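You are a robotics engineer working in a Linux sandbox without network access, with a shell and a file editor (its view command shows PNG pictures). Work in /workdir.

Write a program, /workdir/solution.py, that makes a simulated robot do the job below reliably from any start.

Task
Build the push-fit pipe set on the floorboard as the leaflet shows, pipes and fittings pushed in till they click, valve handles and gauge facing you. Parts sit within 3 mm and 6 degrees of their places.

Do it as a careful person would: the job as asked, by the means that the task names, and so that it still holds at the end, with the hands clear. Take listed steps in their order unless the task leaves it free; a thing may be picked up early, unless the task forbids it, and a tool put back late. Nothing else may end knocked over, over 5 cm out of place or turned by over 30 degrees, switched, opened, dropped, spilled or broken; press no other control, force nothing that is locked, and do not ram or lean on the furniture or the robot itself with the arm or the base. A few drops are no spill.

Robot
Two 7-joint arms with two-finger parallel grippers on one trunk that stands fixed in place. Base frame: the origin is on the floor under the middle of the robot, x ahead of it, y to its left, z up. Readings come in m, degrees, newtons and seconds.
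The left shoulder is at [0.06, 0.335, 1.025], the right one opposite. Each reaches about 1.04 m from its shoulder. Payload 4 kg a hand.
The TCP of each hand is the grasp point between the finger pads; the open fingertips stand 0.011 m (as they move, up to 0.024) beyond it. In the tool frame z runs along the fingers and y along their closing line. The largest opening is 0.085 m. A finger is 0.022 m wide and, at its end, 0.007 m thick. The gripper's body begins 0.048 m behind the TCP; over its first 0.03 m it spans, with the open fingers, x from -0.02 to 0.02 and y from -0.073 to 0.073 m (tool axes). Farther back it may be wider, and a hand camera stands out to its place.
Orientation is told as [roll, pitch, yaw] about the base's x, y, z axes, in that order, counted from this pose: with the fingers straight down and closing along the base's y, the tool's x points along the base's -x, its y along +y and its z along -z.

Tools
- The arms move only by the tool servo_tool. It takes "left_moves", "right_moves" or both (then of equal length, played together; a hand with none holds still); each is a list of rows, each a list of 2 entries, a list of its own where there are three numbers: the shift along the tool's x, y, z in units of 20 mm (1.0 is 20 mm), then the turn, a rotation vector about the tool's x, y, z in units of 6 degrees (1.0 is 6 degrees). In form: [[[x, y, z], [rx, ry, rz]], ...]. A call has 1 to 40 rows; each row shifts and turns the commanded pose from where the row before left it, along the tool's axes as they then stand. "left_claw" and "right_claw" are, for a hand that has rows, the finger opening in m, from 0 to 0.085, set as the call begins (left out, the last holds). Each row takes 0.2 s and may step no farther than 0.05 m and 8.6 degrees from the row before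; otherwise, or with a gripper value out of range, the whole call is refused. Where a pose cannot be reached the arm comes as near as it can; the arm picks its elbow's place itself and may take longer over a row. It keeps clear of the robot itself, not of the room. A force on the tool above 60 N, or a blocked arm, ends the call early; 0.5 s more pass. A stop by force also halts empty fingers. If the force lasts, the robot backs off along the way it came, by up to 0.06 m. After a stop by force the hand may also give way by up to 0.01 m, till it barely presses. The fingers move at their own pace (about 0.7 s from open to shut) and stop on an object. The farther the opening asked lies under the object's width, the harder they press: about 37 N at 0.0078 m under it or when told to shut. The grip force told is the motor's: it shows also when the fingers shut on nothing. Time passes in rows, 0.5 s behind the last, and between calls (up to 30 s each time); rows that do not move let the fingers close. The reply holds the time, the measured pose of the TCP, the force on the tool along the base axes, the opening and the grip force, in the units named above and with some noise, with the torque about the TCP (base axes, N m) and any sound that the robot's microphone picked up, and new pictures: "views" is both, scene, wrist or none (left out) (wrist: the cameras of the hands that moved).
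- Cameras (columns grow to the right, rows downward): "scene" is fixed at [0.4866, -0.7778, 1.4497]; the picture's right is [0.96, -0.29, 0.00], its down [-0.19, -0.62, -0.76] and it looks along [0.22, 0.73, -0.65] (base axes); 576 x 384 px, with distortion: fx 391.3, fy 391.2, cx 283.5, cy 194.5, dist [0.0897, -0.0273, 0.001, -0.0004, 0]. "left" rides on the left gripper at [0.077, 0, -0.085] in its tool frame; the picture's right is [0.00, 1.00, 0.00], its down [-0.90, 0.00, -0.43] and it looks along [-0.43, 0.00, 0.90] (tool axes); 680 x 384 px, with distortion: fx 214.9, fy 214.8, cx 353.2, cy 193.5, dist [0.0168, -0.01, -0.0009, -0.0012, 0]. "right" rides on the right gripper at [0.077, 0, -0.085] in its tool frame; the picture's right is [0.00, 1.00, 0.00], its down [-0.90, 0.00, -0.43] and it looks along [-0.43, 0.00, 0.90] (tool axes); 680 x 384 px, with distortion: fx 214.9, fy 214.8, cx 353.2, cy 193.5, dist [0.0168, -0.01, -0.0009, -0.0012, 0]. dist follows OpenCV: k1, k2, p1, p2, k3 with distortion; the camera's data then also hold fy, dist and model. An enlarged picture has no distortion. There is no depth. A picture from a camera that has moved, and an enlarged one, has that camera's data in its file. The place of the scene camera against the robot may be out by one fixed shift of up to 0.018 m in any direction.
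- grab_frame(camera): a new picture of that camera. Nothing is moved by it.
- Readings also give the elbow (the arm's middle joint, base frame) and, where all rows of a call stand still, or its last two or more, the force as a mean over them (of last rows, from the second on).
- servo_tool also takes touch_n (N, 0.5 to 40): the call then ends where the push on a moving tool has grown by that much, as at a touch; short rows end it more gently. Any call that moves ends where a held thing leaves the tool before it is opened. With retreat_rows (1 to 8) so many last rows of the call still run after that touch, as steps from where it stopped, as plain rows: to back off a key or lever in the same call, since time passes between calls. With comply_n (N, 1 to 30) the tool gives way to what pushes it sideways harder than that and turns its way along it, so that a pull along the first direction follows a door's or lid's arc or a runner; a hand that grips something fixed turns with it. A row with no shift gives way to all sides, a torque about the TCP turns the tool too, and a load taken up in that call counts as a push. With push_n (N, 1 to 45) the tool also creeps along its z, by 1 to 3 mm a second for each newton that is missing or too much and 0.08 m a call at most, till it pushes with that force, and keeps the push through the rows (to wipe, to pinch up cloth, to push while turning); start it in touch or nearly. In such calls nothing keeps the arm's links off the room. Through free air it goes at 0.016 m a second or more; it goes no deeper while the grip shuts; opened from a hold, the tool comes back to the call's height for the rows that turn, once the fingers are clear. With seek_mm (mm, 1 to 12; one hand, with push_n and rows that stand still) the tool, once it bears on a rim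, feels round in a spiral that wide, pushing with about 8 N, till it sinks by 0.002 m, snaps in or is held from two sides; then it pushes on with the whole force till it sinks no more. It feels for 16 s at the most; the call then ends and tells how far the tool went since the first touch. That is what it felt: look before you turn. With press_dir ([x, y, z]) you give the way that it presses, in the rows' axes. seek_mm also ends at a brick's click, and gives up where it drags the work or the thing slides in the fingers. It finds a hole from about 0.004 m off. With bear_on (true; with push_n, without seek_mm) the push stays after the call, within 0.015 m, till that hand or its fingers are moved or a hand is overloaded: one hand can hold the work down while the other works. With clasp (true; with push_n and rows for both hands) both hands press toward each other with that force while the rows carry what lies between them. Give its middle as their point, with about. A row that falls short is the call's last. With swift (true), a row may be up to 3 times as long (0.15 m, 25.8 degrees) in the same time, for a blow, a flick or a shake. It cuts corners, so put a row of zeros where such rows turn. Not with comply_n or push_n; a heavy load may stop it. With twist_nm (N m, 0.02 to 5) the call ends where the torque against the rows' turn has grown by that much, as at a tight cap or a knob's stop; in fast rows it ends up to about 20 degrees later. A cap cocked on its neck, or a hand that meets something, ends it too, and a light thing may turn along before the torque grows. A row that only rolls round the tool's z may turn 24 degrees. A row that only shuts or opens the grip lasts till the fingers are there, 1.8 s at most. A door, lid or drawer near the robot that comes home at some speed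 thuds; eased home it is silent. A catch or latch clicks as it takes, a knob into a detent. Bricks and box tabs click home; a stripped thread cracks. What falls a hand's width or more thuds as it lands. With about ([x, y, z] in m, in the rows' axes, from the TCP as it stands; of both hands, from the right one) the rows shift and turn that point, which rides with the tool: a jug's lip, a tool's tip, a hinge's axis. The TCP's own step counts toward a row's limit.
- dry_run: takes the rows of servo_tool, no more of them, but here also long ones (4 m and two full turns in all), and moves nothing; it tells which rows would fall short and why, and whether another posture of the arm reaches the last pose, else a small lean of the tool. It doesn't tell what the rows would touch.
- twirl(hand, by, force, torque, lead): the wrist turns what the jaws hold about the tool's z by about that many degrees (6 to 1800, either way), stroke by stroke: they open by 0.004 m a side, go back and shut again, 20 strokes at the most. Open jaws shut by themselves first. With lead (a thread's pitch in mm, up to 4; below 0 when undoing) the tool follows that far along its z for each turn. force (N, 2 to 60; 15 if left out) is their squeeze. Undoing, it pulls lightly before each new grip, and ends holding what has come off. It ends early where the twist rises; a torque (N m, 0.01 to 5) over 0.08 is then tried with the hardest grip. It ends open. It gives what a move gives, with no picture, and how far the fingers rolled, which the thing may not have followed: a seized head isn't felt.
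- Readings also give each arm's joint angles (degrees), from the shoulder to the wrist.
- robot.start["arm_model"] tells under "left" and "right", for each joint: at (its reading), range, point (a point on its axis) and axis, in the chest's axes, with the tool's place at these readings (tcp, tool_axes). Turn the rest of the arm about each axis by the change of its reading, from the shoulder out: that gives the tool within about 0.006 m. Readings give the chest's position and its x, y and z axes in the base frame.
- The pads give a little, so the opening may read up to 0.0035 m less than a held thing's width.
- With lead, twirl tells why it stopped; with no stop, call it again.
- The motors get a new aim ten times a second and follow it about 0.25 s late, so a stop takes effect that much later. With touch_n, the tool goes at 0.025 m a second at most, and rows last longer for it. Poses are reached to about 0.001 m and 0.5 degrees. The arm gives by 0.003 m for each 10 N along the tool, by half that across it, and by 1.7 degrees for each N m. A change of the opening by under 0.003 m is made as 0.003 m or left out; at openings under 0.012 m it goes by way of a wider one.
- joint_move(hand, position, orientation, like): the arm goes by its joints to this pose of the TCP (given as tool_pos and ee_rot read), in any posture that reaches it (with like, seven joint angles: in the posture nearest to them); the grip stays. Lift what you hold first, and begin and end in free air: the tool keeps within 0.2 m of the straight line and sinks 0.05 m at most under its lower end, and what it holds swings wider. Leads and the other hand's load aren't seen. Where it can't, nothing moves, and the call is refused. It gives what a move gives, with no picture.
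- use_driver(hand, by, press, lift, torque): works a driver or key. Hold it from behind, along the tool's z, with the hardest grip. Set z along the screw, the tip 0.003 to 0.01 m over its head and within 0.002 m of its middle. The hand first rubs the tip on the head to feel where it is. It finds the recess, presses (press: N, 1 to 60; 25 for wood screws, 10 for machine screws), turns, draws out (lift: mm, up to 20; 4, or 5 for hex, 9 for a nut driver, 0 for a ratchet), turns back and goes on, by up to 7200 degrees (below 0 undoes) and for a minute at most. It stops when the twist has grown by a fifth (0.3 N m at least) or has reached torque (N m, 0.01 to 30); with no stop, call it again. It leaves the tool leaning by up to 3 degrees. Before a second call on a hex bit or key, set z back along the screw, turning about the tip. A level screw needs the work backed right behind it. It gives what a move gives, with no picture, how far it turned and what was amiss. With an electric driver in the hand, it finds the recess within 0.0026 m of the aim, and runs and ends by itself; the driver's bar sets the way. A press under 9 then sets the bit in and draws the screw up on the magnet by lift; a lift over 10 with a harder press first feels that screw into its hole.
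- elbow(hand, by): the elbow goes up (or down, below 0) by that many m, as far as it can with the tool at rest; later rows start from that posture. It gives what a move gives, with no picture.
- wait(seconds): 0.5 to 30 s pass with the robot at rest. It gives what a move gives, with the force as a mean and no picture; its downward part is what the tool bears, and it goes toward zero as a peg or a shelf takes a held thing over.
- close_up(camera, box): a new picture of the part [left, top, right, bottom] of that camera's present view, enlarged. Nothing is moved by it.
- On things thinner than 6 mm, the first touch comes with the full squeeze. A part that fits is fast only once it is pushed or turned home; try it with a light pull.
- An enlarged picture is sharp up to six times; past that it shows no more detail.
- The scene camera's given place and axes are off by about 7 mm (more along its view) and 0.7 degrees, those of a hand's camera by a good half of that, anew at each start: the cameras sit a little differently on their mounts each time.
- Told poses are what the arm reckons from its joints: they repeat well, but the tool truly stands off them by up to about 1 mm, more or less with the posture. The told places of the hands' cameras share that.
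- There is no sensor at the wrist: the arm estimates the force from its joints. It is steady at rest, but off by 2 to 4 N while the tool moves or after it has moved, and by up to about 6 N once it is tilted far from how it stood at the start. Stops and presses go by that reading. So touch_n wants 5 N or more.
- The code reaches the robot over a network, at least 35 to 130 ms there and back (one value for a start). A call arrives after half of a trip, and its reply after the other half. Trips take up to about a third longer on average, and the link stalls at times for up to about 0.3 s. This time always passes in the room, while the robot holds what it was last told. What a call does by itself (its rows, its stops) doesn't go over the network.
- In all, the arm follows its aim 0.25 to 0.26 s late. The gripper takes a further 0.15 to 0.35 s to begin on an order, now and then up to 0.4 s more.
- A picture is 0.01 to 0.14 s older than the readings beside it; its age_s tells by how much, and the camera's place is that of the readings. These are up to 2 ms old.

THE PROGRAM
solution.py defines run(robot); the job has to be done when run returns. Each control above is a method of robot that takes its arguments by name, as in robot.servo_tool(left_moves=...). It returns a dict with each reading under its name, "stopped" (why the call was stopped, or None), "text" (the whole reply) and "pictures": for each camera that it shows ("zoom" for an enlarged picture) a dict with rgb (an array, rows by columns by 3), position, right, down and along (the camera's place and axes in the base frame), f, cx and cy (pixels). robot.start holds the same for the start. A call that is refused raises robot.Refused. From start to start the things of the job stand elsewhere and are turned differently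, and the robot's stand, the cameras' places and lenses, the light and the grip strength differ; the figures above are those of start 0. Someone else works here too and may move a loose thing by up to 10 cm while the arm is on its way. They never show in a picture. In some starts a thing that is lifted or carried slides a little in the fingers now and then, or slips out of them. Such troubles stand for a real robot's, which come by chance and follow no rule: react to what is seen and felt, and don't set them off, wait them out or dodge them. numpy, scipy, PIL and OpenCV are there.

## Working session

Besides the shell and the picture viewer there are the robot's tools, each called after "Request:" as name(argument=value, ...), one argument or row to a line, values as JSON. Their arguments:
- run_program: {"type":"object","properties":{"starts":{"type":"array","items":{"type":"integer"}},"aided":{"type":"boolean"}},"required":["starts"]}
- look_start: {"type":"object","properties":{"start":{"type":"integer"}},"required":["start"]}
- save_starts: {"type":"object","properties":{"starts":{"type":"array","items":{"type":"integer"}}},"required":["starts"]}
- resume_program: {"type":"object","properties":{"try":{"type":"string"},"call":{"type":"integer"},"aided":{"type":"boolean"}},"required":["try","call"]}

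Start 0 reads:
clock: 0.0
left_tool_pos: [0.5281, 0.1283, 1.0117]
left_ee_rot: [0.0, 0.0, 0.0]
left_ft_force: [0.0, 0.0, 0.0]
left_wrist_torque: [0.0, 0.0, 0.0]
left_grip_width: 0.0852
left_finger_force: 0.0
left_joint angles: [4.4, 32.8, -33.5, 73.4, 17.8, 78.8, 143.1]
left_elbow: [0.2851, 0.319, 1.3801]
right_tool_pos: [0.393, -0.2391, 1.1068]
right_ee_rot: [0.1, -0.1, -0.1]
right_ft_force: [0.0, 0.0, 0.0]
right_wrist_torque: [0.0, 0.0, 0.0]
right_grip_width: 0.0852
right_finger_force: 0.0
right_joint angles: [-46.2, 21.1, -85.3, 89.3, 21.1, 88.8, 140.7]
right_elbow: [0.1529, -0.443, 1.42]
chest position: [-0.0001, 0.0, 1.0247]
chest axes: [[1.0, -0.0002, 0.0], [0.0002, 1.0, 0.0], [0.0, 0.0, 1.0]]
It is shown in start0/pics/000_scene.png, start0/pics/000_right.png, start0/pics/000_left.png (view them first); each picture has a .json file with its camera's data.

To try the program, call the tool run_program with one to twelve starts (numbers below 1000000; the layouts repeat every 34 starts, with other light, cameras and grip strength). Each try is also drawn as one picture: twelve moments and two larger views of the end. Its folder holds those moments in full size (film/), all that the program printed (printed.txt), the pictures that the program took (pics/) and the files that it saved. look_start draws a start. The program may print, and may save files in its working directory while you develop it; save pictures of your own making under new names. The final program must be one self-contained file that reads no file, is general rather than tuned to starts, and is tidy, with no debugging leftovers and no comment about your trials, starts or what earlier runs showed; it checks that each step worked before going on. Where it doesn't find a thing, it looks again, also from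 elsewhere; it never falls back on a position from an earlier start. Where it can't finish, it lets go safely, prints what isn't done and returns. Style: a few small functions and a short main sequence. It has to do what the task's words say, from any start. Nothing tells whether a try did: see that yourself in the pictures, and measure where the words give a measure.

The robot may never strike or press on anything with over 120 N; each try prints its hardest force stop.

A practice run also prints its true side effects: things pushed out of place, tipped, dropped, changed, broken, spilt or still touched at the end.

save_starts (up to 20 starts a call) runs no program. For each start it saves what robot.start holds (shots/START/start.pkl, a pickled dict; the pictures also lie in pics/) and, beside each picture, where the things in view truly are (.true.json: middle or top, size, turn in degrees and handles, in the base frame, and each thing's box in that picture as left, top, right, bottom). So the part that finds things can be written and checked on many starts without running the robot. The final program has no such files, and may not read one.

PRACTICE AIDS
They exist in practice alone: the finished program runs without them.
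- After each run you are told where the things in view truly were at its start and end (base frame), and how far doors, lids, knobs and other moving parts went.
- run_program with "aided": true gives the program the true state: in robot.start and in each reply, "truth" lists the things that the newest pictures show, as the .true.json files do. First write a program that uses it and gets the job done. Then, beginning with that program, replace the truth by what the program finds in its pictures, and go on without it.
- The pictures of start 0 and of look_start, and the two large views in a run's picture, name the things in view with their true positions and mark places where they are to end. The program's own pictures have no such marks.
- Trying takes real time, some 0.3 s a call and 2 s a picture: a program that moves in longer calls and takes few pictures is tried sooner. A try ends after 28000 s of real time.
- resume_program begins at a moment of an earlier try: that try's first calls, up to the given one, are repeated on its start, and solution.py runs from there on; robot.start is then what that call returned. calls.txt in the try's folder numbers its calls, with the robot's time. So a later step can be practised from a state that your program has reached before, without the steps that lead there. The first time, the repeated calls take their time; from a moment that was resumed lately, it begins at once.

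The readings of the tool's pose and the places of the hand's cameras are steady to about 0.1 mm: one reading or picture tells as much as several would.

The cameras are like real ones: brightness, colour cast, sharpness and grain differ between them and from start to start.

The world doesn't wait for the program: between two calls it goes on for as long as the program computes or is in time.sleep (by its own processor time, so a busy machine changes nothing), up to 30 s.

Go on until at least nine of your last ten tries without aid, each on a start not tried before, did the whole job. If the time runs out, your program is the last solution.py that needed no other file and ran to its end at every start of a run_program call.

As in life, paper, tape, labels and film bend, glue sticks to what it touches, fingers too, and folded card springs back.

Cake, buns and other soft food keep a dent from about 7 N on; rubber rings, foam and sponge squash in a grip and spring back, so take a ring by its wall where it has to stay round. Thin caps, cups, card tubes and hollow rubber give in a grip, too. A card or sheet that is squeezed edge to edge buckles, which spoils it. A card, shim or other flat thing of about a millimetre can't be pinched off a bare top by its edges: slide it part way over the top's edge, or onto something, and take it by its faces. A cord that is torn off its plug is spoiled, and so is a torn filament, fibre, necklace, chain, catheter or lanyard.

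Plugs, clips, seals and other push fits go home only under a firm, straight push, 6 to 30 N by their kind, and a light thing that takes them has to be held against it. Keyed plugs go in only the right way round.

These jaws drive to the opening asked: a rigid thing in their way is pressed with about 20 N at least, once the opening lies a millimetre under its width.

```bash
cd /workdir; ls -laR . | head -50; for f in start0/pics/*.json; do echo $f; cat $f; echo; done; nproc; free -g; python3 -V; pip list 2>/dev/null
```

```text
.:
total 16
drwxr-xr-x  4 agent agent 4096 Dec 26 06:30 .
drwxr-xr-x 22 root  root  4096 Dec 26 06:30 ..
drwxr-xr-x  2 agent agent 4096 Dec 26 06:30 pics
drwxr-xr-x  3 agent agent 4096 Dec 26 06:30 start0

./pics:
total 8
drwxr-xr-x 2 agent agent 4096 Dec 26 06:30 .
drwxr-xr-x 4 agent agent 4096 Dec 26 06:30 ..

./start0:
total 12
drwxr-xr-x 3 agent agent 4096 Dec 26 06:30 .
drwxr-xr-x 4 agent agent 4096 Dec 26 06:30 ..
drwxr-xr-x 2 agent agent 4096 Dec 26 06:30 pics

./start0/pics:
total 1108
drwxr-xr-x 2 agent agent   4096 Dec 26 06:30 .
drwxr-xr-x 3 agent agent   4096 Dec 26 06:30 ..
-rw-r--r-- 1 agent agent    274 Jan  1  1970 000_left.json
-rw-r--r-- 1 agent agent 377814 Jan  1  1970 000_left.png
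-rw-r--r-- 1 agent agent    274 Jan  1  1970 000_right.json
-rw-r--r-- 1 agent agent 376775 Jan  1  1970 000_right.png
-rw-r--r-- 1 agent agent    277 Jan  1  1970 000_scene.json
-rw-r--r-- 1 agent agent 355528 Jan  1  1970 000_scene.png
start0/pics/000_left.json
{"position": [0.4518, 0.1288, 1.0975], "right": [-0.0003, 1.0, 0.0018], "down": [0.9028, -0.0005, 0.4302], "along": [0.4302, 0.0017, -0.9028], "f": 214.9, "cx": 353.2, "cy": 193.5, "fy": 214.8, "dist": [0.0168, -0.01, -0.0009, -0.0012, 0], "model": "radial", "age_s": 0.127}
start0/pics/000_right.json
{"position": [0.3159, -0.2385, 1.1909], "right": [-0.0003, 1.0, 0.0029], "down": [0.9022, -0.001, 0.4313], "along": [0.4313, 0.0027, -0.9022], "f": 214.9, "cx": 353.2, "cy": 193.5, "fy": 214.8, "dist": [0.0168, -0.01, -0.0009, -0.0012, 0], "model": "radial", "age_s": 0.112}
start0/pics/000_scene.json
{"position": [0.4866, -0.7778, 1.4497], "right": [0.9565, -0.2918, 0.0], "down": [-0.1895, -0.6213, -0.7603], "along": [0.2219, 0.7272, -0.6495], "f": 391.3, "cx": 283.5, "cy": 194.5, "fy": 391.2, "dist": [0.0897, -0.0273, 0.001, -0.0004, 0], "model": "radial", "age_s": 0.114}
2
               total        used        free      shared  buff/cache   available
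Mem:               3           0           3           0           0           3
Swap:              0           0           0
Python 3.13.15
```

View /workdir/start0/pics/000_scene.png

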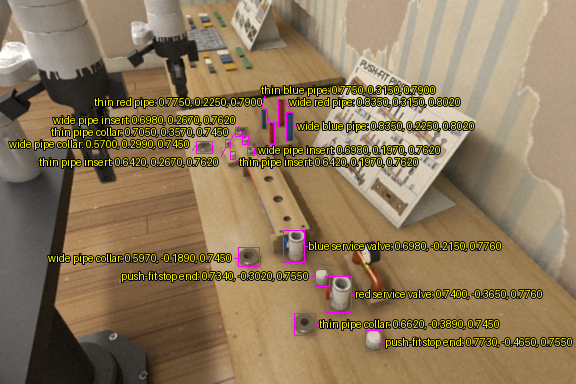

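View /workdir/start0/pics/000_right.png

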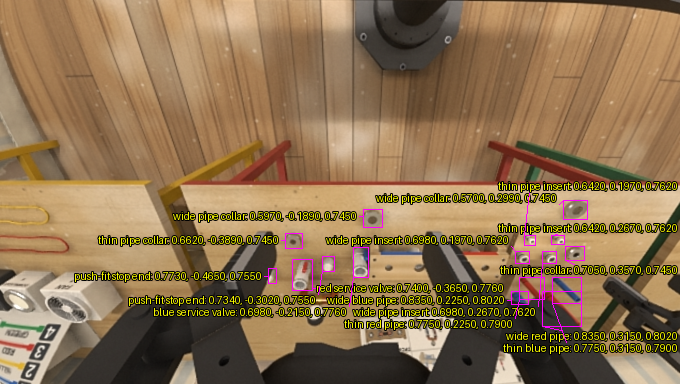

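View /workdir/start0/pics/000_left.png

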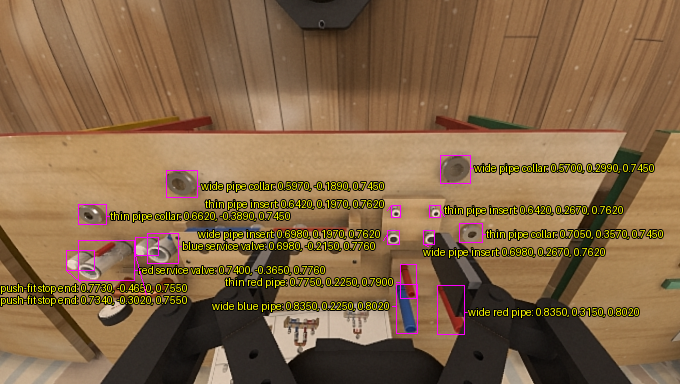

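Request:
save_starts(
  starts=[0,1,2,3,4,5,6,7,8,9,10,11,12,13,14,15,16,17,18,19],
)

```text
shots/0: start.pkl, pics/000_scene.true.json, pics/000_right.true.json, pics/000_left.true.json
shots/1: start.pkl, pics/000_scene.true.json, pics/000_right.true.json, pics/000_left.true.json
shots/2: start.pkl, pics/000_scene.true.json, pics/000_right.true.json, pics/000_left.true.json
shots/3: start.pkl, pics/000_scene.true.json, pics/000_right.true.json, pics/000_left.true.json
shots/4: start.pkl, pics/000_scene.true.json, pics/000_right.true.json, pics/000_left.true.json
shots/5: start.pkl, pics/000_scene.true.json, pics/000_right.true.json, pics/000_left.true.json
shots/6: start.pkl, pics/000_scene.true.json, pics/000_right.true.json, pics/000_left.true.json
shots/7: start.pkl, pics/000_scene.true.json, pics/000_right.true.json, pics/000_left.true.json
shots/8: start.pkl, pics/000_scene.true.json, pics/000_right.true.json, pics/000_left.true.json
shots/9: start.pkl, pics/000_scene.true.json, pics/000_right.true.json, pics/000_left.true.json
shots/10: start.pkl, pics/000_scene.true.json, pics/000_right.true.json, pics/000_left.true.json
shots/11: start.pkl, pics/000_scene.true.json, pics/000_right.true.json, pics/000_left.true.json
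shots/12: start.pkl, pics/000_scene.true.json, pics/000_right.true.json, pics/000_left.true.json
shots/13: start.pkl, pics/000_scene.true.json, pics/000_right.true.json, pics/000_left.true.json
shots/14: start.pkl, pics/000_scene.true.json, pics/000_right.true.json, pics/000_left.true.json
shots/15: start.pkl, pics/000_scene.true.json, pics/000_right.true.json, pics/000_left.true.json
shots/16: start.pkl, pics/000_scene.true.json, pics/000_right.true.json, pics/000_left.true.json
shots/17: start.pkl, pics/000_scene.true.json, pics/000_right.true.json, pics/000_left.true.json
shots/18: start.pkl, pics/000_scene.true.json, pics/000_right.true.json, pics/000_left.true.json
shots/19: start.pkl, pics/000_scene.true.json, pics/000_right.true.json, pics/000_left.true.json
```

Request:
look_start(
  start=1,
)

```text
clock: 0.0
left_tool_pos: [0.3296, 0.5501, 1.0697]
left_ee_rot: [-0.1, 0.1, 0.1]
left_ft_force: [0.0, 0.0, 0.0]
left_wrist_torque: [0.0, 0.0, 0.0]
left_grip_width: 0.0853
left_finger_force: 0.0
left_joint angles: [-30.3, 5.4, 10.1, 96.4, -1.0, 78.4, -139.5]
left_elbow: [0.093, 0.355, 1.4438]
right_tool_pos: [0.4726, -0.269, 1.0302]
right_ee_rot: [0.0, 0.0, -0.1]
right_ft_force: [0.0, 0.0, 0.0]
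right_wrist_torque: [0.0, 0.0, 0.0]
right_grip_width: 0.0853
right_finger_force: 0.2
right_joint angles: [-36.1, 32.6, -72.8, 89.1, 31.4, 81.6, 141.1]
right_elbow: [0.2331, -0.4689, 1.382]
chest position: [0.0, -0.0, 1.0249]
chest axes: [[1.0, -0.0002, 0.0], [0.0002, 1.0, 0.0], [0.0, 0.0, 1.0]]
pictures: runs/002_start1/pics/000_scene.png, runs/002_start1/pics/000_right.png, runs/002_start1/pics/000_left.png
```

```bash
cd /workdir; cat shots/0/pics/000_scene.true.json; echo; cat shots/0/pics/000_left.true.json | head -c 1500; python3 -c "
import pickle
s=pickle.load(open('shots/0/start.pkl','rb'))
for k,v in s.items():
    if k=='pictures':
        for c,p in v.items(): print(c,{a:(b.shape if hasattr(b,'shape') else b) for a,b in p.items()})
    else: print(k,v)
import cv2,scipy,numpy,PIL
print(cv2.__version__,scipy.__version__,numpy.__version__)
"; python3 -c "import matplotlib" ; python3 -c "import sklearn"; python3 -c "import torch"; which gcc g++ cc
```

```text
{"time_s": 0.0, "things": [{"name": "thin pipe collar", "centre": [0.705, 0.357, 0.745], "size": [0.041, 0.041, 0.011], "yaw": -92.0, "tilt": 0, "foot_top_z": [0.74, 0.751], "box": [235, 127, 247, 136]}, {"name": "thin pipe insert", "centre": [0.642, 0.267, 0.762], "size": [0.014, 0.014, 0.028], "yaw": -90.0, "tilt": 0, "foot_top_z": [0.748, 0.776], "box": [225, 139, 230, 147]}, {"name": "wide pipe collar", "centre": [0.597, -0.189, 0.745], "size": [0.048, 0.048, 0.011], "yaw": -73.0, "tilt": 0, "foot_top_z": [0.74, 0.751], "box": [238, 247, 259, 266]}, {"name": "wide pipe insert", "centre": [0.698, 0.197, 0.762], "size": [0.021, 0.021, 0.028], "yaw": -90.0, "tilt": 0, "foot_top_z": [0.748, 0.776], "box": [247, 147, 254, 155]}, {"name": "wide pipe collar", "centre": [0.57, 0.299, 0.745], "size": [0.048, 0.048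, 0.011], "yaw": -97.0, "tilt": 0, "foot_top_z": [0.74, 0.751], "box": [196, 141, 212, 153]}, {"name": "wide pipe insert", "centre": [0.698, 0.267, 0.762], "size": [0.021, 0.021, 0.028], "yaw": -90.0, "tilt": 0, "foot_top_z": [0.748, 0.776], "box": [242, 135, 248, 144]}, {"name": "thin pipe collar", "centre": [0.662, -0.389, 0.745], "size": [0.041, 0.041, 0.011], "yaw": -92.0, "tilt": 0, "foot_top_z": [0.74, 0.751], "box": [294, 313, 315, 335]}, {"name": "thin pipe insert", "centre": [0.642, 0.197, 0.762], "size": [0.014, 0.014, 0.028], "yaw": -90.0, "tilt": 0, "foot_top_z": [0.748, 0.776], "box": [230, 151, 235, 159]}, {"name": "thin red pipe", "centre": [0.775, 0.225, 0.79], "size": [0.015, 0.015, 0.088], "yaw": -90.0, "tilt": 0, "foot_top_z": [0.746, 0.834], "box": [269, 122, 274, 144]}, {"name": "push-fit stop end", "centre": [0.773, -0.465, 0.755], "size": [0.028, 0.028, 0.031], "yaw": -100.0, "tilt": 0, "foot_top_z": [0.74, 0.771], "box": [365, 330, 381, 351]}, {"name": "wide red pipe", "centre": [0.835, 0.315, 0.802], "size": [0.022, 0.022, 0.112], "yaw": -90.0, "tilt": 0, "foot_top_z": [0.746, 0.858], "box": [278, 99, 285, 127]}, {"name": "red service valve", "centre": [0.74, -0.365, 0.776], "size": [0.035, 0.049, 0.072], "yaw": -108.0, "tilt": 0, "foot_top_z": [0.74, 0.812], "box": [325, 276, 351, 312]}, {"name": "wide blue pipe", "centre": [0.835, 0.225, 0.802], "size": [0.022, 0.022, 0.112], "yaw": -90.0, "tilt": 0, "foot_top_z": [0.746, 0.858], "box": [286, 112, 293, 141]}, {"name": "blue service valve", "centre": [0.698, -0.215, 0.776], "size": [0.035, 0.049, 0.072], "yaw": -123.0, "tilt": 0, "foot_top_z": [0.74, 0.812], "box": [283, 230, 304, 262]}, {"name": "thin blue pipe", "centre": [0.775, 0.315, 0.79], "size": [0.015, 0.015, 0.088], "yaw": -90.0, "tilt":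 0, "foot_top_z": [0.746, 0.834], "box": [261, 109, 267, 129]}, {"name": "push-fit stop end", "centre": [0.734, -0.302, 0.755], "size": [0.028, 0.028, 0.031], "yaw": -88.0, "tilt": 0, "foot_top_z": [0.74, 0.771], "box": [315, 269, 329, 286]}]}
{"time_s": 0.0, "things": [{"name": "thin pipe collar", "centre": [0.705, 0.357, 0.745], "size": [0.041, 0.041, 0.011], "yaw": -92.0, "tilt": 0, "foot_top_z": [0.74, 0.751], "box": [459, 223, 482, 242]}, {"name": "thin pipe insert", "centre": [0.642, 0.267, 0.762], "size": [0.014, 0.014, 0.028], "yaw": -90.0, "tilt": 0, "foot_top_z": [0.748, 0.776], "box": [429, 205, 440, 217]}, {"name": "wide pipe collar", "centre": [0.597, -0.189, 0.745], "size": [0.048, 0.048, 0.011], "yaw": -73.0, "tilt": 0, "foot_top_z": [0.74, 0.751], "box": [166, 170, 197, 197]}, {"name": "wide pipe insert", "centre": [0.698, 0.197, 0.762], "size": [0.021, 0.021, 0.028], "yaw": -90.0, "tilt": 0, "foot_top_z": [0.748, 0.776], "box": [387, 230, 399, 244]}, {"name": "wide pipe collar", "centre": [0.57, 0.299, 0.745], "size": [0.048, 0.048, 0.011], "yaw": -97.0, "tilt": 0, "foot_top_z": [0.74, 0.751], "box": [440, 155, 470, 183]}, {"name": "wide pipe insert", "centre": [0.698, 0.267, 0.762], "size": [0.021, 0.021, 0.028], "yaw": -90.0, "tilt": 0, "foot_top_z": [0.748, 0.776], "box": [423, 230, 434, 244]}, {"name": "thin pipe collar", "centre": [0.662, -0.389, 0.745], "size": [0.041, 0.041, 0.011], "yaw": -92.0, "tilt": 0, "foot_top_z": [0.74, 0.751], "box": [78, 204, 106, 224]}, {"name": "thin pipe insert", "centre": [0.642, 0.197, 0.762], "size": [0.014, 0.014, 0.028], "yaw": -90.0, "tilt": 0, "foot_top_z": [0.748, 0.776], "box": [391, 205, 400, 217]}, {"name": "thin red pipe", "centre": [0.775, 0.225, 0.stopped None
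text clock: 0.0
left_tool_pos: [0.5281, 0.1283, 1.0117]
left_ee_rot: [0.0, 0.0, 0.0]
left_ft_force: [0.0, 0.0, 0.0]
left_wrist_torque: [0.0, 0.0, 0.0]
left_grip_width: 0.0852
left_finger_force: 0.0
left_joint angles: [4.4, 32.8, -33.5, 73.4, 17.8, 78.8, 143.1]
left_elbow: [0.2851, 0.319, 1.3801]
right_tool_pos: [0.393, -0.2391, 1.1068]
right_ee_rot: [0.1, -0.1, -0.1]
right_ft_force: [0.0, 0.0, 0.0]
right_wrist_torque: [0.0, 0.0, 0.0]
right_grip_width: 0.0852
right_finger_force: 0.0
right_joint angles: [-46.2, 21.1, -85.3, 89.3, 21.1, 88.8, 140.7]
right_elbow: [0.1529, -0.443, 1.42]
chest position: [-0.0001, 0.0, 1.0247]
chest axes: [[1.0, -0.0002, 0.0], [0.0002, 1.0, 0.0], [0.0, 0.0, 1.0]]
clock 0.0
left_tool_pos [0.5281, 0.1283, 1.0117]
left_ee_rot [0.0, 0.0, 0.0]
left_ft_force [0.0, 0.0, 0.0]
left_wrist_torque [0.0, 0.0, 0.0]
left_grip_width 0.0852
left_finger_force 0.0
left_joint angles [4.4, 32.8, -33.5, 73.4, 17.8, 78.8, 143.1]
left_elbow [0.2851, 0.319, 1.3801]
right_tool_pos [0.393, -0.2391, 1.1068]
right_ee_rot [0.1, -0.1, -0.1]
right_ft_force [0.0, 0.0, 0.0]
right_wrist_torque [0.0, 0.0, 0.0]
right_grip_width 0.0852
right_finger_force 0.0
right_joint angles [-46.2, 21.1, -85.3, 89.3, 21.1, 88.8, 140.7]
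right_elbow [0.1529, -0.443, 1.42]
chest position [-0.0001, 0.0, 1.0247]
chest axes [[1.0, -0.0002, 0.0], [0.0002, 1.0, 0.0], [0.0, 0.0, 1.0]]
scene {'position': (3,), 'right': (3,), 'down': (3,), 'along': (3,), 'f': 391.3, 'cx': 283.5, 'cy': 194.5, 'fy': 391.2, 'dist': (5,), 'model': 'radial', 'age_s': 0.114, 'rgb': (384, 576, 3)}
right {'position': (3,), 'right': (3,), 'down': (3,), 'along': (3,), 'f': 214.9, 'cx': 353.2, 'cy': 193.5, 'fy': 214.8, 'dist': (5,), 'model': 'radial', 'age_s': 0.112, 'rgb': (384, 680, 3)}
left {'position': (3,), 'right': (3,), 'down': (3,), 'along': (3,), 'f': 214.9, 'cx': 353.2, 'cy': 193.5, 'fy': 214.8, 'dist': (5,), 'model': 'radial', 'age_s': 0.127, 'rgb': (384, 680, 3)}
arm_model {'left': {'at': [4.36, 32.85, -33.46, 73.42, 17.77, 78.79, 143.07], 'range': [[-175.0, 175.0], [-126.0, 126.0], [-175.0, 175.0], [2.0, 145.0], [-175.0, 175.0], [-117.0, 117.0], [-175.0, 175.0]], 'point': [[0.06, 0.33, -0.1284], [0.0604, 0.3354, 0.0], [0.1747, 0.333, 0.1767], [0.2851, 0.3193, 0.3554], [0.4452, 0.1913, 0.3169], [0.5281, 0.1287, 0.2963], [0.5281, 0.1286, 0.1289]], 'axis': [[0.0, 0.0, -1.0], [0.0759, 0.9971, 0.0], [0.5408, -0.0412, 0.8401], [0.5252, 0.7967, -0.2991], [0.784, -0.5897, -0.1939], [0.6012, 0.7991, 0.0003], [0.0006, -0.0001, -1.0]], 'slides': [False, False, False, False, False, False, False], 'tcp': [0.5282, 0.1285, -0.0132], 'tool_axes': [[-1.0, 0.0005, -0.0006], [0.0005, 1.0, -0.0001], [0.0006, -0.0001, -1.0]]}, 'right': {'at': [-46.16, 21.14, -85.31, 89.3, 21.11, 88.84, 140.74], 'range': [[-175.0, 175.0], [-126.0, 126.0], [-175.0, 175.0], [2.0, 145.0], [-175.0, 175.0], [-117.0, 117.0], [-175.0, 175.0]], 'point': [[0.06, -0.33, -0.1284], [0.0561, -0.3337, 0.0], [0.1041, -0.3929, 0.1962], [0.1529, -0.443, 0.3947], [0.3106, -0.3066, 0.3933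], [0.3926, -0.2395, 0.3913], [0.3928, -0.2392, 0.2239]], 'axis': [[0.0, 0.0, 1.0], [0.7212, 0.6927, 0.0], [-0.2498, 0.2601, -0.9327], [-0.585, 0.727, 0.3595], [-0.7746, -0.6322, 0.0181], [-0.6323, 0.7747, -0.0006], [-0.0021, -0.0009, 1.0]], 'slides': [False, False, False, False, False, False, False], 'tcp': [0.3931, -0.239, 0.0818], 'tool_axes': [[-1.0, 0.0007, -0.0021], [0.0007, 1.0, 0.0009], [0.0021, 0.0009, -1.0]]}}
4.12.0 1.16.1 2.3.5Traceback (most recent call last):
  File "<string>", line 1, in <module>
    import matplotlib
ModuleNotFoundError: No module named 'matplotlib'
Traceback (most recent call last):
  File "<string>", line 1, in <module>
    import sklearn
ModuleNotFoundError: No module named 'sklearn'
Traceback (most recent call last):
  File "<string>", line 1, in <module>
    import torch
ModuleNotFoundError: No module named 'torch'
which: no gcc in (/usr/local/sbin:/usr/local/bin:/usr/sbin:/usr/bin:/sbin:/bin)
which: no g++ in (/usr/local/sbin:/usr/local/bin:/usr/sbin:/usr/bin:/sbin:/bin)
which: no cc in (/usr/local/sbin:/usr/local/bin:/usr/sbin:/usr/bin:/sbin:/bin)
```

View /workdir/runs/002_start1/pics/000_scene.png

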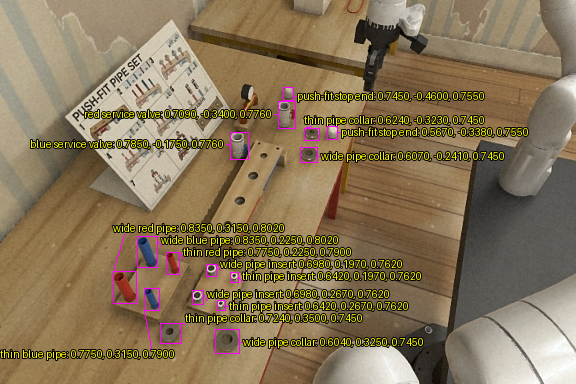

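```bash
cd /workdir; cat > solution.py <<'EOF'
import numpy as np, cv2
from scipy.spatial.transform import Rotation as Ro
def save(name, pic):
    cv2.imwrite(name+'.png', pic['rgb'][:,:,::-1])
def run(robot):
    print([m for m in dir(robot) if not m.startswith('_')])
    r = robot.joint_move(hand='left', position=[0.72,0.0,0.98], orientation=[0,-70,0])
    print(r['text'])
    r = robot.grab_frame(camera='left')
    print(r.keys())
    save('l', r['pictures']['left'])
    for i,b in enumerate([[200,0,500,220],[200,60,500,280]]):
        r = robot.close_up(camera='left', box=b)
        print(r['text'], {k:(v.shape if k=='rgb' else v) for k,v in r['pictures']['zoom'].items()})
    r = robot.close_up(camera='scene', box=[330,50,480,230])
    r = robot.close_up(camera='scene', box=[220,150,400,350])
    r = robot.close_up(camera='scene', box=[190,90,310,190])
EOF
```

```text
(no output)
```

Request:
run_program(
  starts=[0],
  aided=true,
)

```text
start 0: the program ran to its end; ended at 7 s after 7 calls; force stops 0; side effects: none; picture: runs/003_start0/film.png
truly, at the start (base frame, m): thin pipe collar middle [0.705, 0.357, 0.745], turned -92.0 degrees; thin pipe insert middle [0.642, 0.267, 0.762], turned -90.0 degrees; wide pipe collar middle [0.597, -0.189, 0.745], turned -73.0 degrees; wide pipe insert middle [0.698, 0.197, 0.762], turned -90.0 degrees; wide pipe collar middle [0.57, 0.299, 0.745], turned -97.0 degrees; wide pipe insert middle [0.698, 0.267, 0.762], turned -90.0 degrees; thin pipe collar middle [0.662, -0.389, 0.745], turned -92.0 degrees; thin pipe insert middle [0.642, 0.197, 0.762], turned -90.0 degrees; thin red pipe middle [0.775, 0.225, 0.79], turned -90.0 degrees; push-fit stop end middle [0.773, -0.465, 0.755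], turned -100.0 degrees; wide red pipe middle [0.835, 0.315, 0.802], turned -90.0 degrees; red service valve middle [0.74, -0.365, 0.776], turned -108.0 degrees; wide blue pipe middle [0.835, 0.225, 0.802], turned -90.0 degrees; blue service valve middle [0.698, -0.215, 0.776], turned -123.0 degrees; thin blue pipe middle [0.775, 0.315, 0.79], turned -90.0 degrees; push-fit stop end middle [0.734, -0.302, 0.755], turned -88.0 degrees
truly, at the end (base frame, m): thin pipe collar middle [0.705, 0.357, 0.745], turned -92.0 degrees; thin pipe insert middle [0.642, 0.267, 0.762], turned -90.0 degrees; wide pipe collar middle [0.597, -0.189, 0.745], turned -73.0 degrees; wide pipe insert middle [0.698, 0.197, 0.762], turned -90.0 degrees; wide pipe collar middle [0.57, 0.299, 0.745], turned -97.0 degrees; wide pipe insert middle [0.698, 0.267, 0.762], turned -90.0 degrees; thin pipe collar middle [0.662, -0.389, 0.745], turned -92.0 degrees; thin pipe insert middle [0.642, 0.197, 0.762], turned -90.0 degrees; thin red pipe middle [0.775, 0.225, 0.79], turned -90.0 degrees; push-fit stop end middle [0.773, -0.465, 0.755], turned -100.0 degrees; wide red pipe middle [0.835, 0.315, 0.802], turned -90.0 degrees; red service valve middle [0.74, -0.365, 0.776], turned -108.0 degrees; wide blue pipe middle [0.835, 0.225, 0.802], turned -90.0 degrees; blue service valve middle [0.698, -0.215, 0.776], turned -123.0 degrees; thin blue pipe middle [0.775, 0.315, 0.79], turned -90.0 degrees; push-fit stop end middle [0.734, -0.302, 0.755], turned -88.0 degrees
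['Refused', 'start']
clock: 5.9
left_tool_pos: [0.7197, -0.0, 0.9799]
left_ee_rot: [0.8, -70.0, -0.7]
left_ft_force: [-1.2, 2.2, -1.4]
left_wrist_torque: [0.01, -0.36, 0.0]
left_grip_width: 0.0852
left_finger_force: 0.0
left_joint angles: [35.4, 44.9, -10.1, 95.4, 118.0, 49.9, 41.8]
left_elbow: [0.3038, 0.1629, 1.324]
right_tool_pos: [0.393, -0.2391, 1.1068]
right_ee_rot: [0.1, -0.1, -0.1]
right_ft_force: [-0.1, -0.1, -0.5]
right_wrist_torque: [0.02, 0.04, 0.0]
right_grip_width: 0.0852
right_finger_force: 0.1
right_joint angles: [-46.2, 21.1, -85.3, 89.3, 21.1, 88.8, 140.7]
right_elbow: [0.1529, -0.443, 1.42]
chest position: [-0.0001, 0.0, 1.0247]
chest axes: [[1.0, 0.0, 0.0], [0.0, 1.0, 0.0], [0.0, 0.0, 1.0]]
dict_keys(['stopped', 'text', 'taken', 'truth', 'pictures'])
1.76 times; it has an f, cx and cy of its own {'position': array([6.144e-01, 4.000e-04, 9.380e-01]), 'right': array([-0.0013,  1.    ,  0.0062]), 'down': array([-0.0939, -0.0062,  0.9956]), 'along': array([9.956e-01, 8.000e-04, 9.390e-02]), 'f': 378.1, 'cx': 344.9, 'cy': 338.1, 'age_s': 0.118, 'rgb': (385, 680, 3)}
1.76 times; it has an f, cx and cy of its own {'position': array([6.144e-01, 5.000e-04, 9.381e-01]), 'right': array([-0.0013,  1.    ,  0.0061]), 'down': array([-0.0939, -0.0062,  0.9956]), 'along': array([9.956e-01, 8.000e-04, 9.390e-02]), 'f': 377.7, 'cx': 344.7, 'cy': 233.0, 'age_s': 0.137, 'rgb': (385, 680, 3)}
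```

```bash
cd /workdir; ls -R runs/003_start0; cat runs/003_start0/calls.txt
```

```text
runs/003_start0:
calls.txt
film
film.png
l.png
pics
printed.txt
solution.py

runs/003_start0/film:
00_0s.png
01_0s.png
02_0s.png
03_6s.png
04_6s.png
05_6s.png
06_6s.png
07_6s.png
08_6s.png
09_7s.png
10_7s.png
11_7s.png

runs/003_start0/pics:
000_left.json
000_left.png
000_right.json
000_right.png
000_scene.json
000_scene.png
003_left.json
003_left.png
004_zoom.json
004_zoom.png
005_zoom.json
005_zoom.png
006_zoom.json
006_zoom.png
007_zoom.json
007_zoom.png
008_zoom.json
008_zoom.png
1 5.9 s joint_move
2 6.0 s grab_frame
3 6.1 s close_up
4 6.3 s close_up
5 6.4 s close_up
6 6.5 s close_up
7 6.6 s close_up
```

View /workdir/runs/003_start0/film.png

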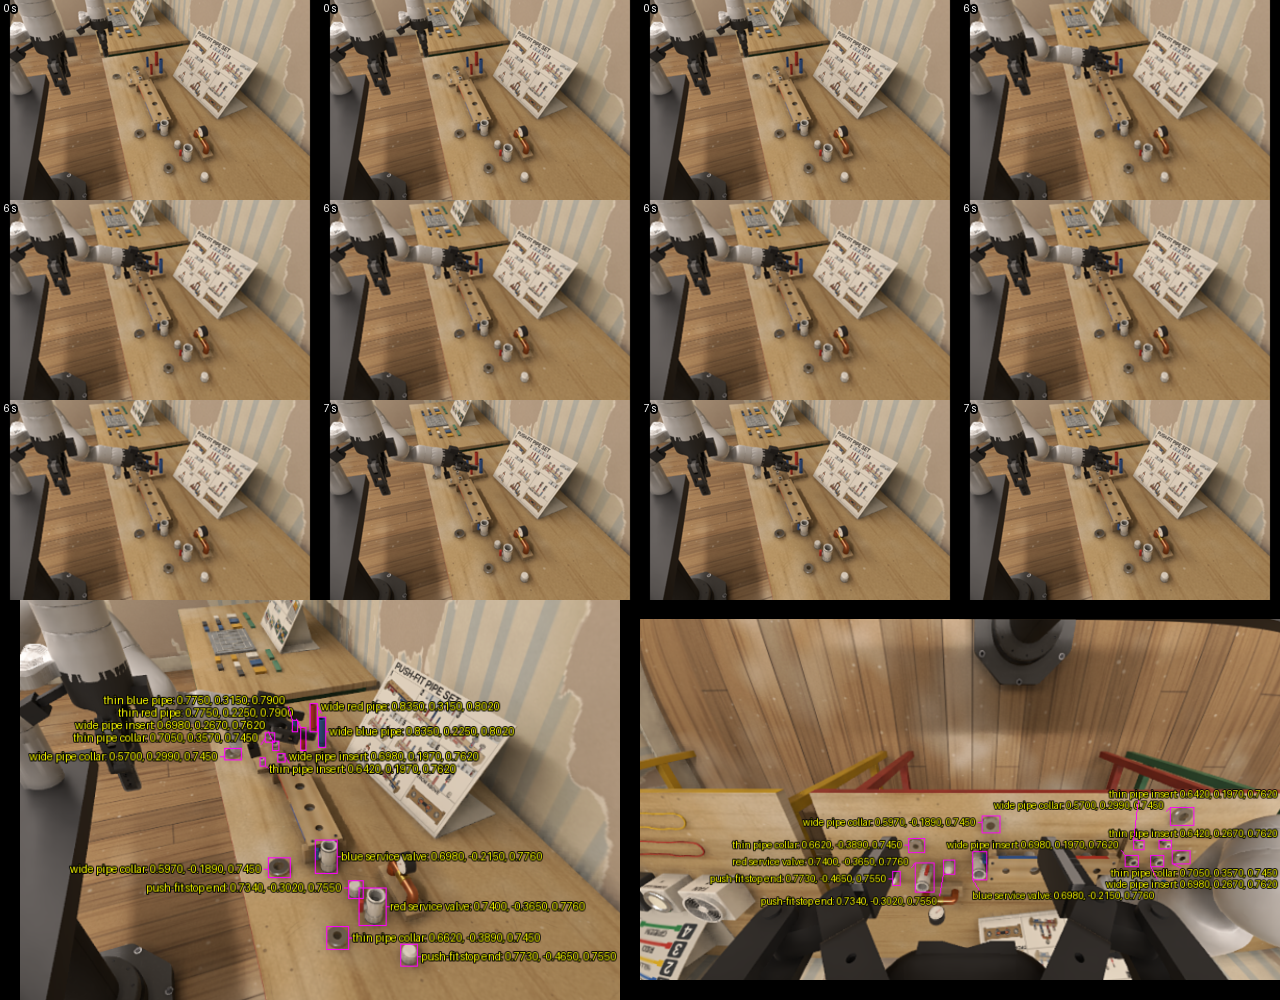

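View /workdir/runs/003_start0/pics/003_left.png

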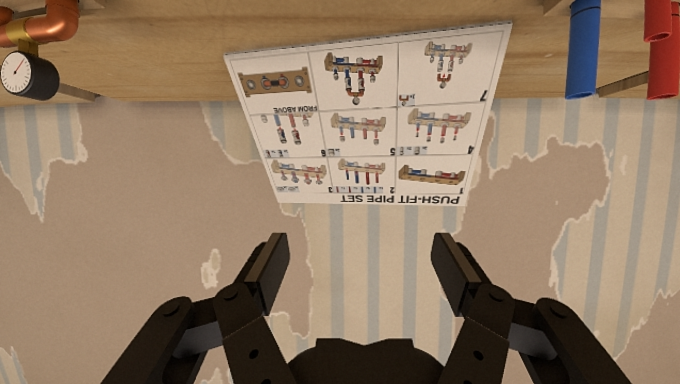

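View /workdir/runs/003_start0/pics/006_zoom.png

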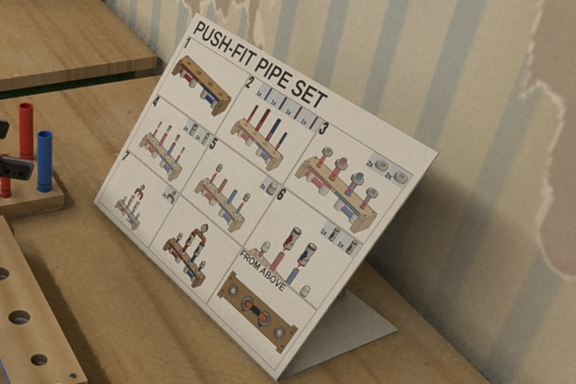

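View /workdir/runs/003_start0/pics/007_zoom.png

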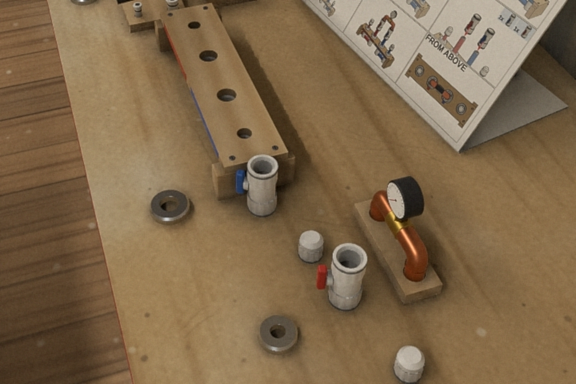

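```bash
cd /workdir; cat > solution.py <<'EOF'
import numpy as np, cv2
def save(name, pic):
    cv2.imwrite(name+'.png', pic['rgb'][::-1,::-1,::-1])
def run(robot):
    r = robot.joint_move(hand='left', position=[0.77,0.0,1.0], orientation=[0,-35,0])
    print(r['text'])
    r = robot.grab_frame(camera='left')
    p=r['pictures']['left']
    save('l', p)
    import pickle
    pickle.dump(p,open('p.pkl','wb'))
    k=0
    for y in range(20,260,50):
        for x in range(220,480,90):
            r = robot.close_up(camera='left', box=[x,y,x+113,y+64])
            pickle.dump(r['pictures']['zoom'],open('z%d.pkl'%k,'wb')); k+=1
EOF
```

```text
(no output)
```

Request:
run_program(
  starts=[0],
)

```text
start 0: the program ran to its end; ended at 4 s after 17 calls; force stops 0; side effects: none; picture: runs/004_start0/film.png
truly, at the start (base frame, m): thin pipe collar middle [0.705, 0.357, 0.745], turned -92.0 degrees; thin pipe insert middle [0.642, 0.267, 0.762], turned -90.0 degrees; wide pipe collar middle [0.597, -0.189, 0.745], turned -73.0 degrees; wide pipe insert middle [0.698, 0.197, 0.762], turned -90.0 degrees; wide pipe collar middle [0.57, 0.299, 0.745], turned -97.0 degrees; wide pipe insert middle [0.698, 0.267, 0.762], turned -90.0 degrees; thin pipe collar middle [0.662, -0.389, 0.745], turned -92.0 degrees; thin pipe insert middle [0.642, 0.197, 0.762], turned -90.0 degrees; thin red pipe middle [0.775, 0.225, 0.79], turned -90.0 degrees; push-fit stop end middle [0.773, -0.465, 0.755], turned -100.0 degrees; wide red pipe middle [0.835, 0.315, 0.802], turned -90.0 degrees; red service valve middle [0.74, -0.365, 0.776], turned -108.0 degrees; wide blue pipe middle [0.835, 0.225, 0.802], turned -90.0 degrees; blue service valve middle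 [0.698, -0.215, 0.776], turned -123.0 degrees; thin blue pipe middle [0.775, 0.315, 0.79], turned -90.0 degrees; push-fit stop end middle [0.734, -0.302, 0.755], turned -88.0 degrees
truly, at the end (base frame, m): thin pipe collar middle [0.705, 0.357, 0.745], turned -92.0 degrees; thin pipe insert middle [0.642, 0.267, 0.762], turned -90.0 degrees; wide pipe collar middle [0.597, -0.189, 0.745], turned -73.0 degrees; wide pipe insert middle [0.698, 0.197, 0.762], turned -90.0 degrees; wide pipe collar middle [0.57, 0.299, 0.745], turned -97.0 degrees; wide pipe insert middle [0.698, 0.267, 0.762], turned -90.0 degrees; thin pipe collar middle [0.662, -0.389, 0.745], turned -92.0 degrees; thin pipe insert middle [0.642, 0.197, 0.762], turned -90.0 degrees; thin red pipe middle [0.775, 0.225, 0.79], turned -90.0 degrees; push-fit stop end middle [0.773, -0.465, 0.755], turned -100.0 degrees; wide red pipe middle [0.835, 0.315, 0.802], turned -90.0 degrees; red service valve middle [0.74, -0.365, 0.776], turned -108.0 degrees; wide blue pipe middle [0.835, 0.225, 0.802], turned -90.0 degrees; blue service valve middle [0.698, -0.215, 0.776], turned -123.0 degrees; thin blue pipe middle [0.775, 0.315, 0.79], turned -90.0 degrees; push-fit stop end middle [0.734, -0.302, 0.755], turned -88.0 degrees
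clock: 2.0
left_tool_pos: [0.7693, 0.0001, 1.0]
left_ee_rot: [-0.2, -34.7, 0.0]
left_ft_force: [0.7, 1.9, -1.3]
left_wrist_torque: [-0.21, 0.02, -0.01]
left_grip_width: 0.0852
left_finger_force: 0.0
left_joint angles: [26.9, 49.4, -12.4, 49.8, 33.8, 54.9, 134.2]
left_elbow: [0.3468, 0.1909, 1.299]
right_tool_pos: [0.3929, -0.2392, 1.1069]
right_ee_rot: [0.0, -0.1, -0.1]
right_ft_force: [0.0, 0.2, 0.1]
right_wrist_torque: [-0.01, 0.04, -0.02]
right_grip_width: 0.0852
right_finger_force: 0.1
right_joint angles: [-46.2, 21.1, -85.3, 89.3, 21.1, 88.8, 140.7]
right_elbow: [0.1529, -0.443, 1.42]
chest position: [-0.0001, 0.0, 1.0247]
chest axes: [[1.0, -0.0001, 0.0], [0.0001, 1.0, 0.0], [0.0, 0.0, 1.0]]
```

View /workdir/runs/004_start0/l.png

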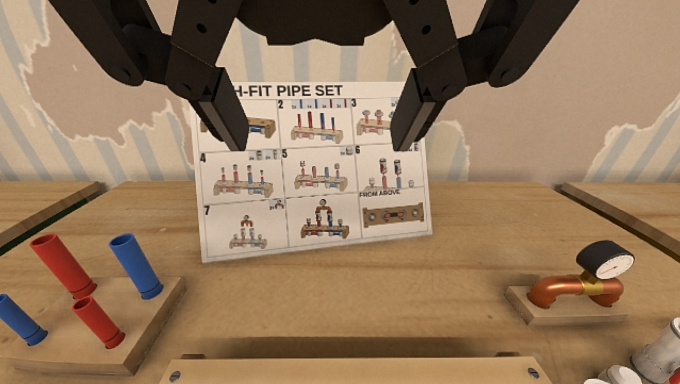

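```bash
cd /workdir; cat > solution.py <<'EOF'
import numpy as np, cv2
def save(name, pic):
    cv2.imwrite(name+'.png', pic['rgb'][::-1,::-1,::-1])
def run(robot):
    r = robot.joint_move(hand='left', position=[0.80,0.0,1.01], orientation=[0,-35,0])
    r = robot.joint_move(hand='left', position=[0.86,0.015,1.02], orientation=[0,-62,0])
    r = robot.grab_frame(camera='left')
    p=r['pictures']['left']
    save('l', p)
    F=p['f']*5
    big=np.zeros((1400,2200,3),np.uint8)
    for y in range(0,240,70):
        for x in range(150,540,125):
            z = robot.close_up(camera='left', box=[x,y,x+136,y+77])['pictures']['zoom']
            s=F/z['f']
            M=np.array([[s,0,1100-s*z['cx']],[0,s,1000-s*z['cy']]])
            cv2.warpAffine(z['rgb'],M,(2200,1400),dst=big,borderMode=cv2.BORDER_TRANSPARENT)
    cv2.imwrite('big.png',big[::-1,::-1,::-1])
EOF
```

```text
(no output)
```

Request:
run_program(
  starts=[0],
  aided=true,
)

```text
start 0: the program ran to its end; ended at 7 s after 19 calls; force stops 0; side effects: none; picture: runs/005_start0/film.png
truly, at the start (base frame, m): thin pipe collar middle [0.705, 0.357, 0.745], turned -92.0 degrees; thin pipe insert middle [0.642, 0.267, 0.762], turned -90.0 degrees; wide pipe collar middle [0.597, -0.189, 0.745], turned -73.0 degrees; wide pipe insert middle [0.698, 0.197, 0.762], turned -90.0 degrees; wide pipe collar middle [0.57, 0.299, 0.745], turned -97.0 degrees; wide pipe insert middle [0.698, 0.267, 0.762], turned -90.0 degrees; thin pipe collar middle [0.662, -0.389, 0.745], turned -92.0 degrees; thin pipe insert middle [0.642, 0.197, 0.762], turned -90.0 degrees; thin red pipe middle [0.775, 0.225, 0.79], turned -90.0 degrees; push-fit stop end middle [0.773, -0.465, 0.755],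 turned -100.0 degrees; wide red pipe middle [0.835, 0.315, 0.802], turned -90.0 degrees; red service valve middle [0.74, -0.365, 0.776], turned -108.0 degrees; wide blue pipe middle [0.835, 0.225, 0.802], turned -90.0 degrees; blue service valve middle [0.698, -0.215, 0.776], turned -123.0 degrees; thin blue pipe middle [0.775, 0.315, 0.79], turned -90.0 degrees; push-fit stop end middle [0.734, -0.302, 0.755], turned -88.0 degrees
truly, at the end (base frame, m): thin pipe collar middle [0.705, 0.357, 0.745], turned -92.0 degrees; thin pipe insert middle [0.642, 0.267, 0.762], turned -90.0 degrees; wide pipe collar middle [0.597, -0.189, 0.745], turned -73.0 degrees; wide pipe insert middle [0.698, 0.197, 0.762], turned -90.0 degrees; wide pipe collar middle [0.57, 0.299, 0.745], turned -97.0 degrees; wide pipe insert middle [0.698, 0.267, 0.762], turned -90.0 degrees; thin pipe collar middle [0.662, -0.389, 0.745], turned -92.0 degrees; thin pipe insert middle [0.642, 0.197, 0.762], turned -90.0 degrees; thin red pipe middle [0.775, 0.225, 0.79], turned -90.0 degrees; push-fit stop end middle [0.773, -0.465, 0.755], turned -100.0 degrees; wide red pipe middle [0.835, 0.315, 0.802], turned -90.0 degrees; red service valve middle [0.74, -0.365, 0.776], turned -108.0 degrees; wide blue pipe middle [0.835, 0.225, 0.802], turned -90.0 degrees; blue service valve middle [0.698, -0.215, 0.776], turned -123.0 degrees; thin blue pipe middle [0.775, 0.315, 0.79], turned -90.0 degrees; push-fit stop end middle [0.734, -0.302, 0.755], turned -88.0 degrees
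```

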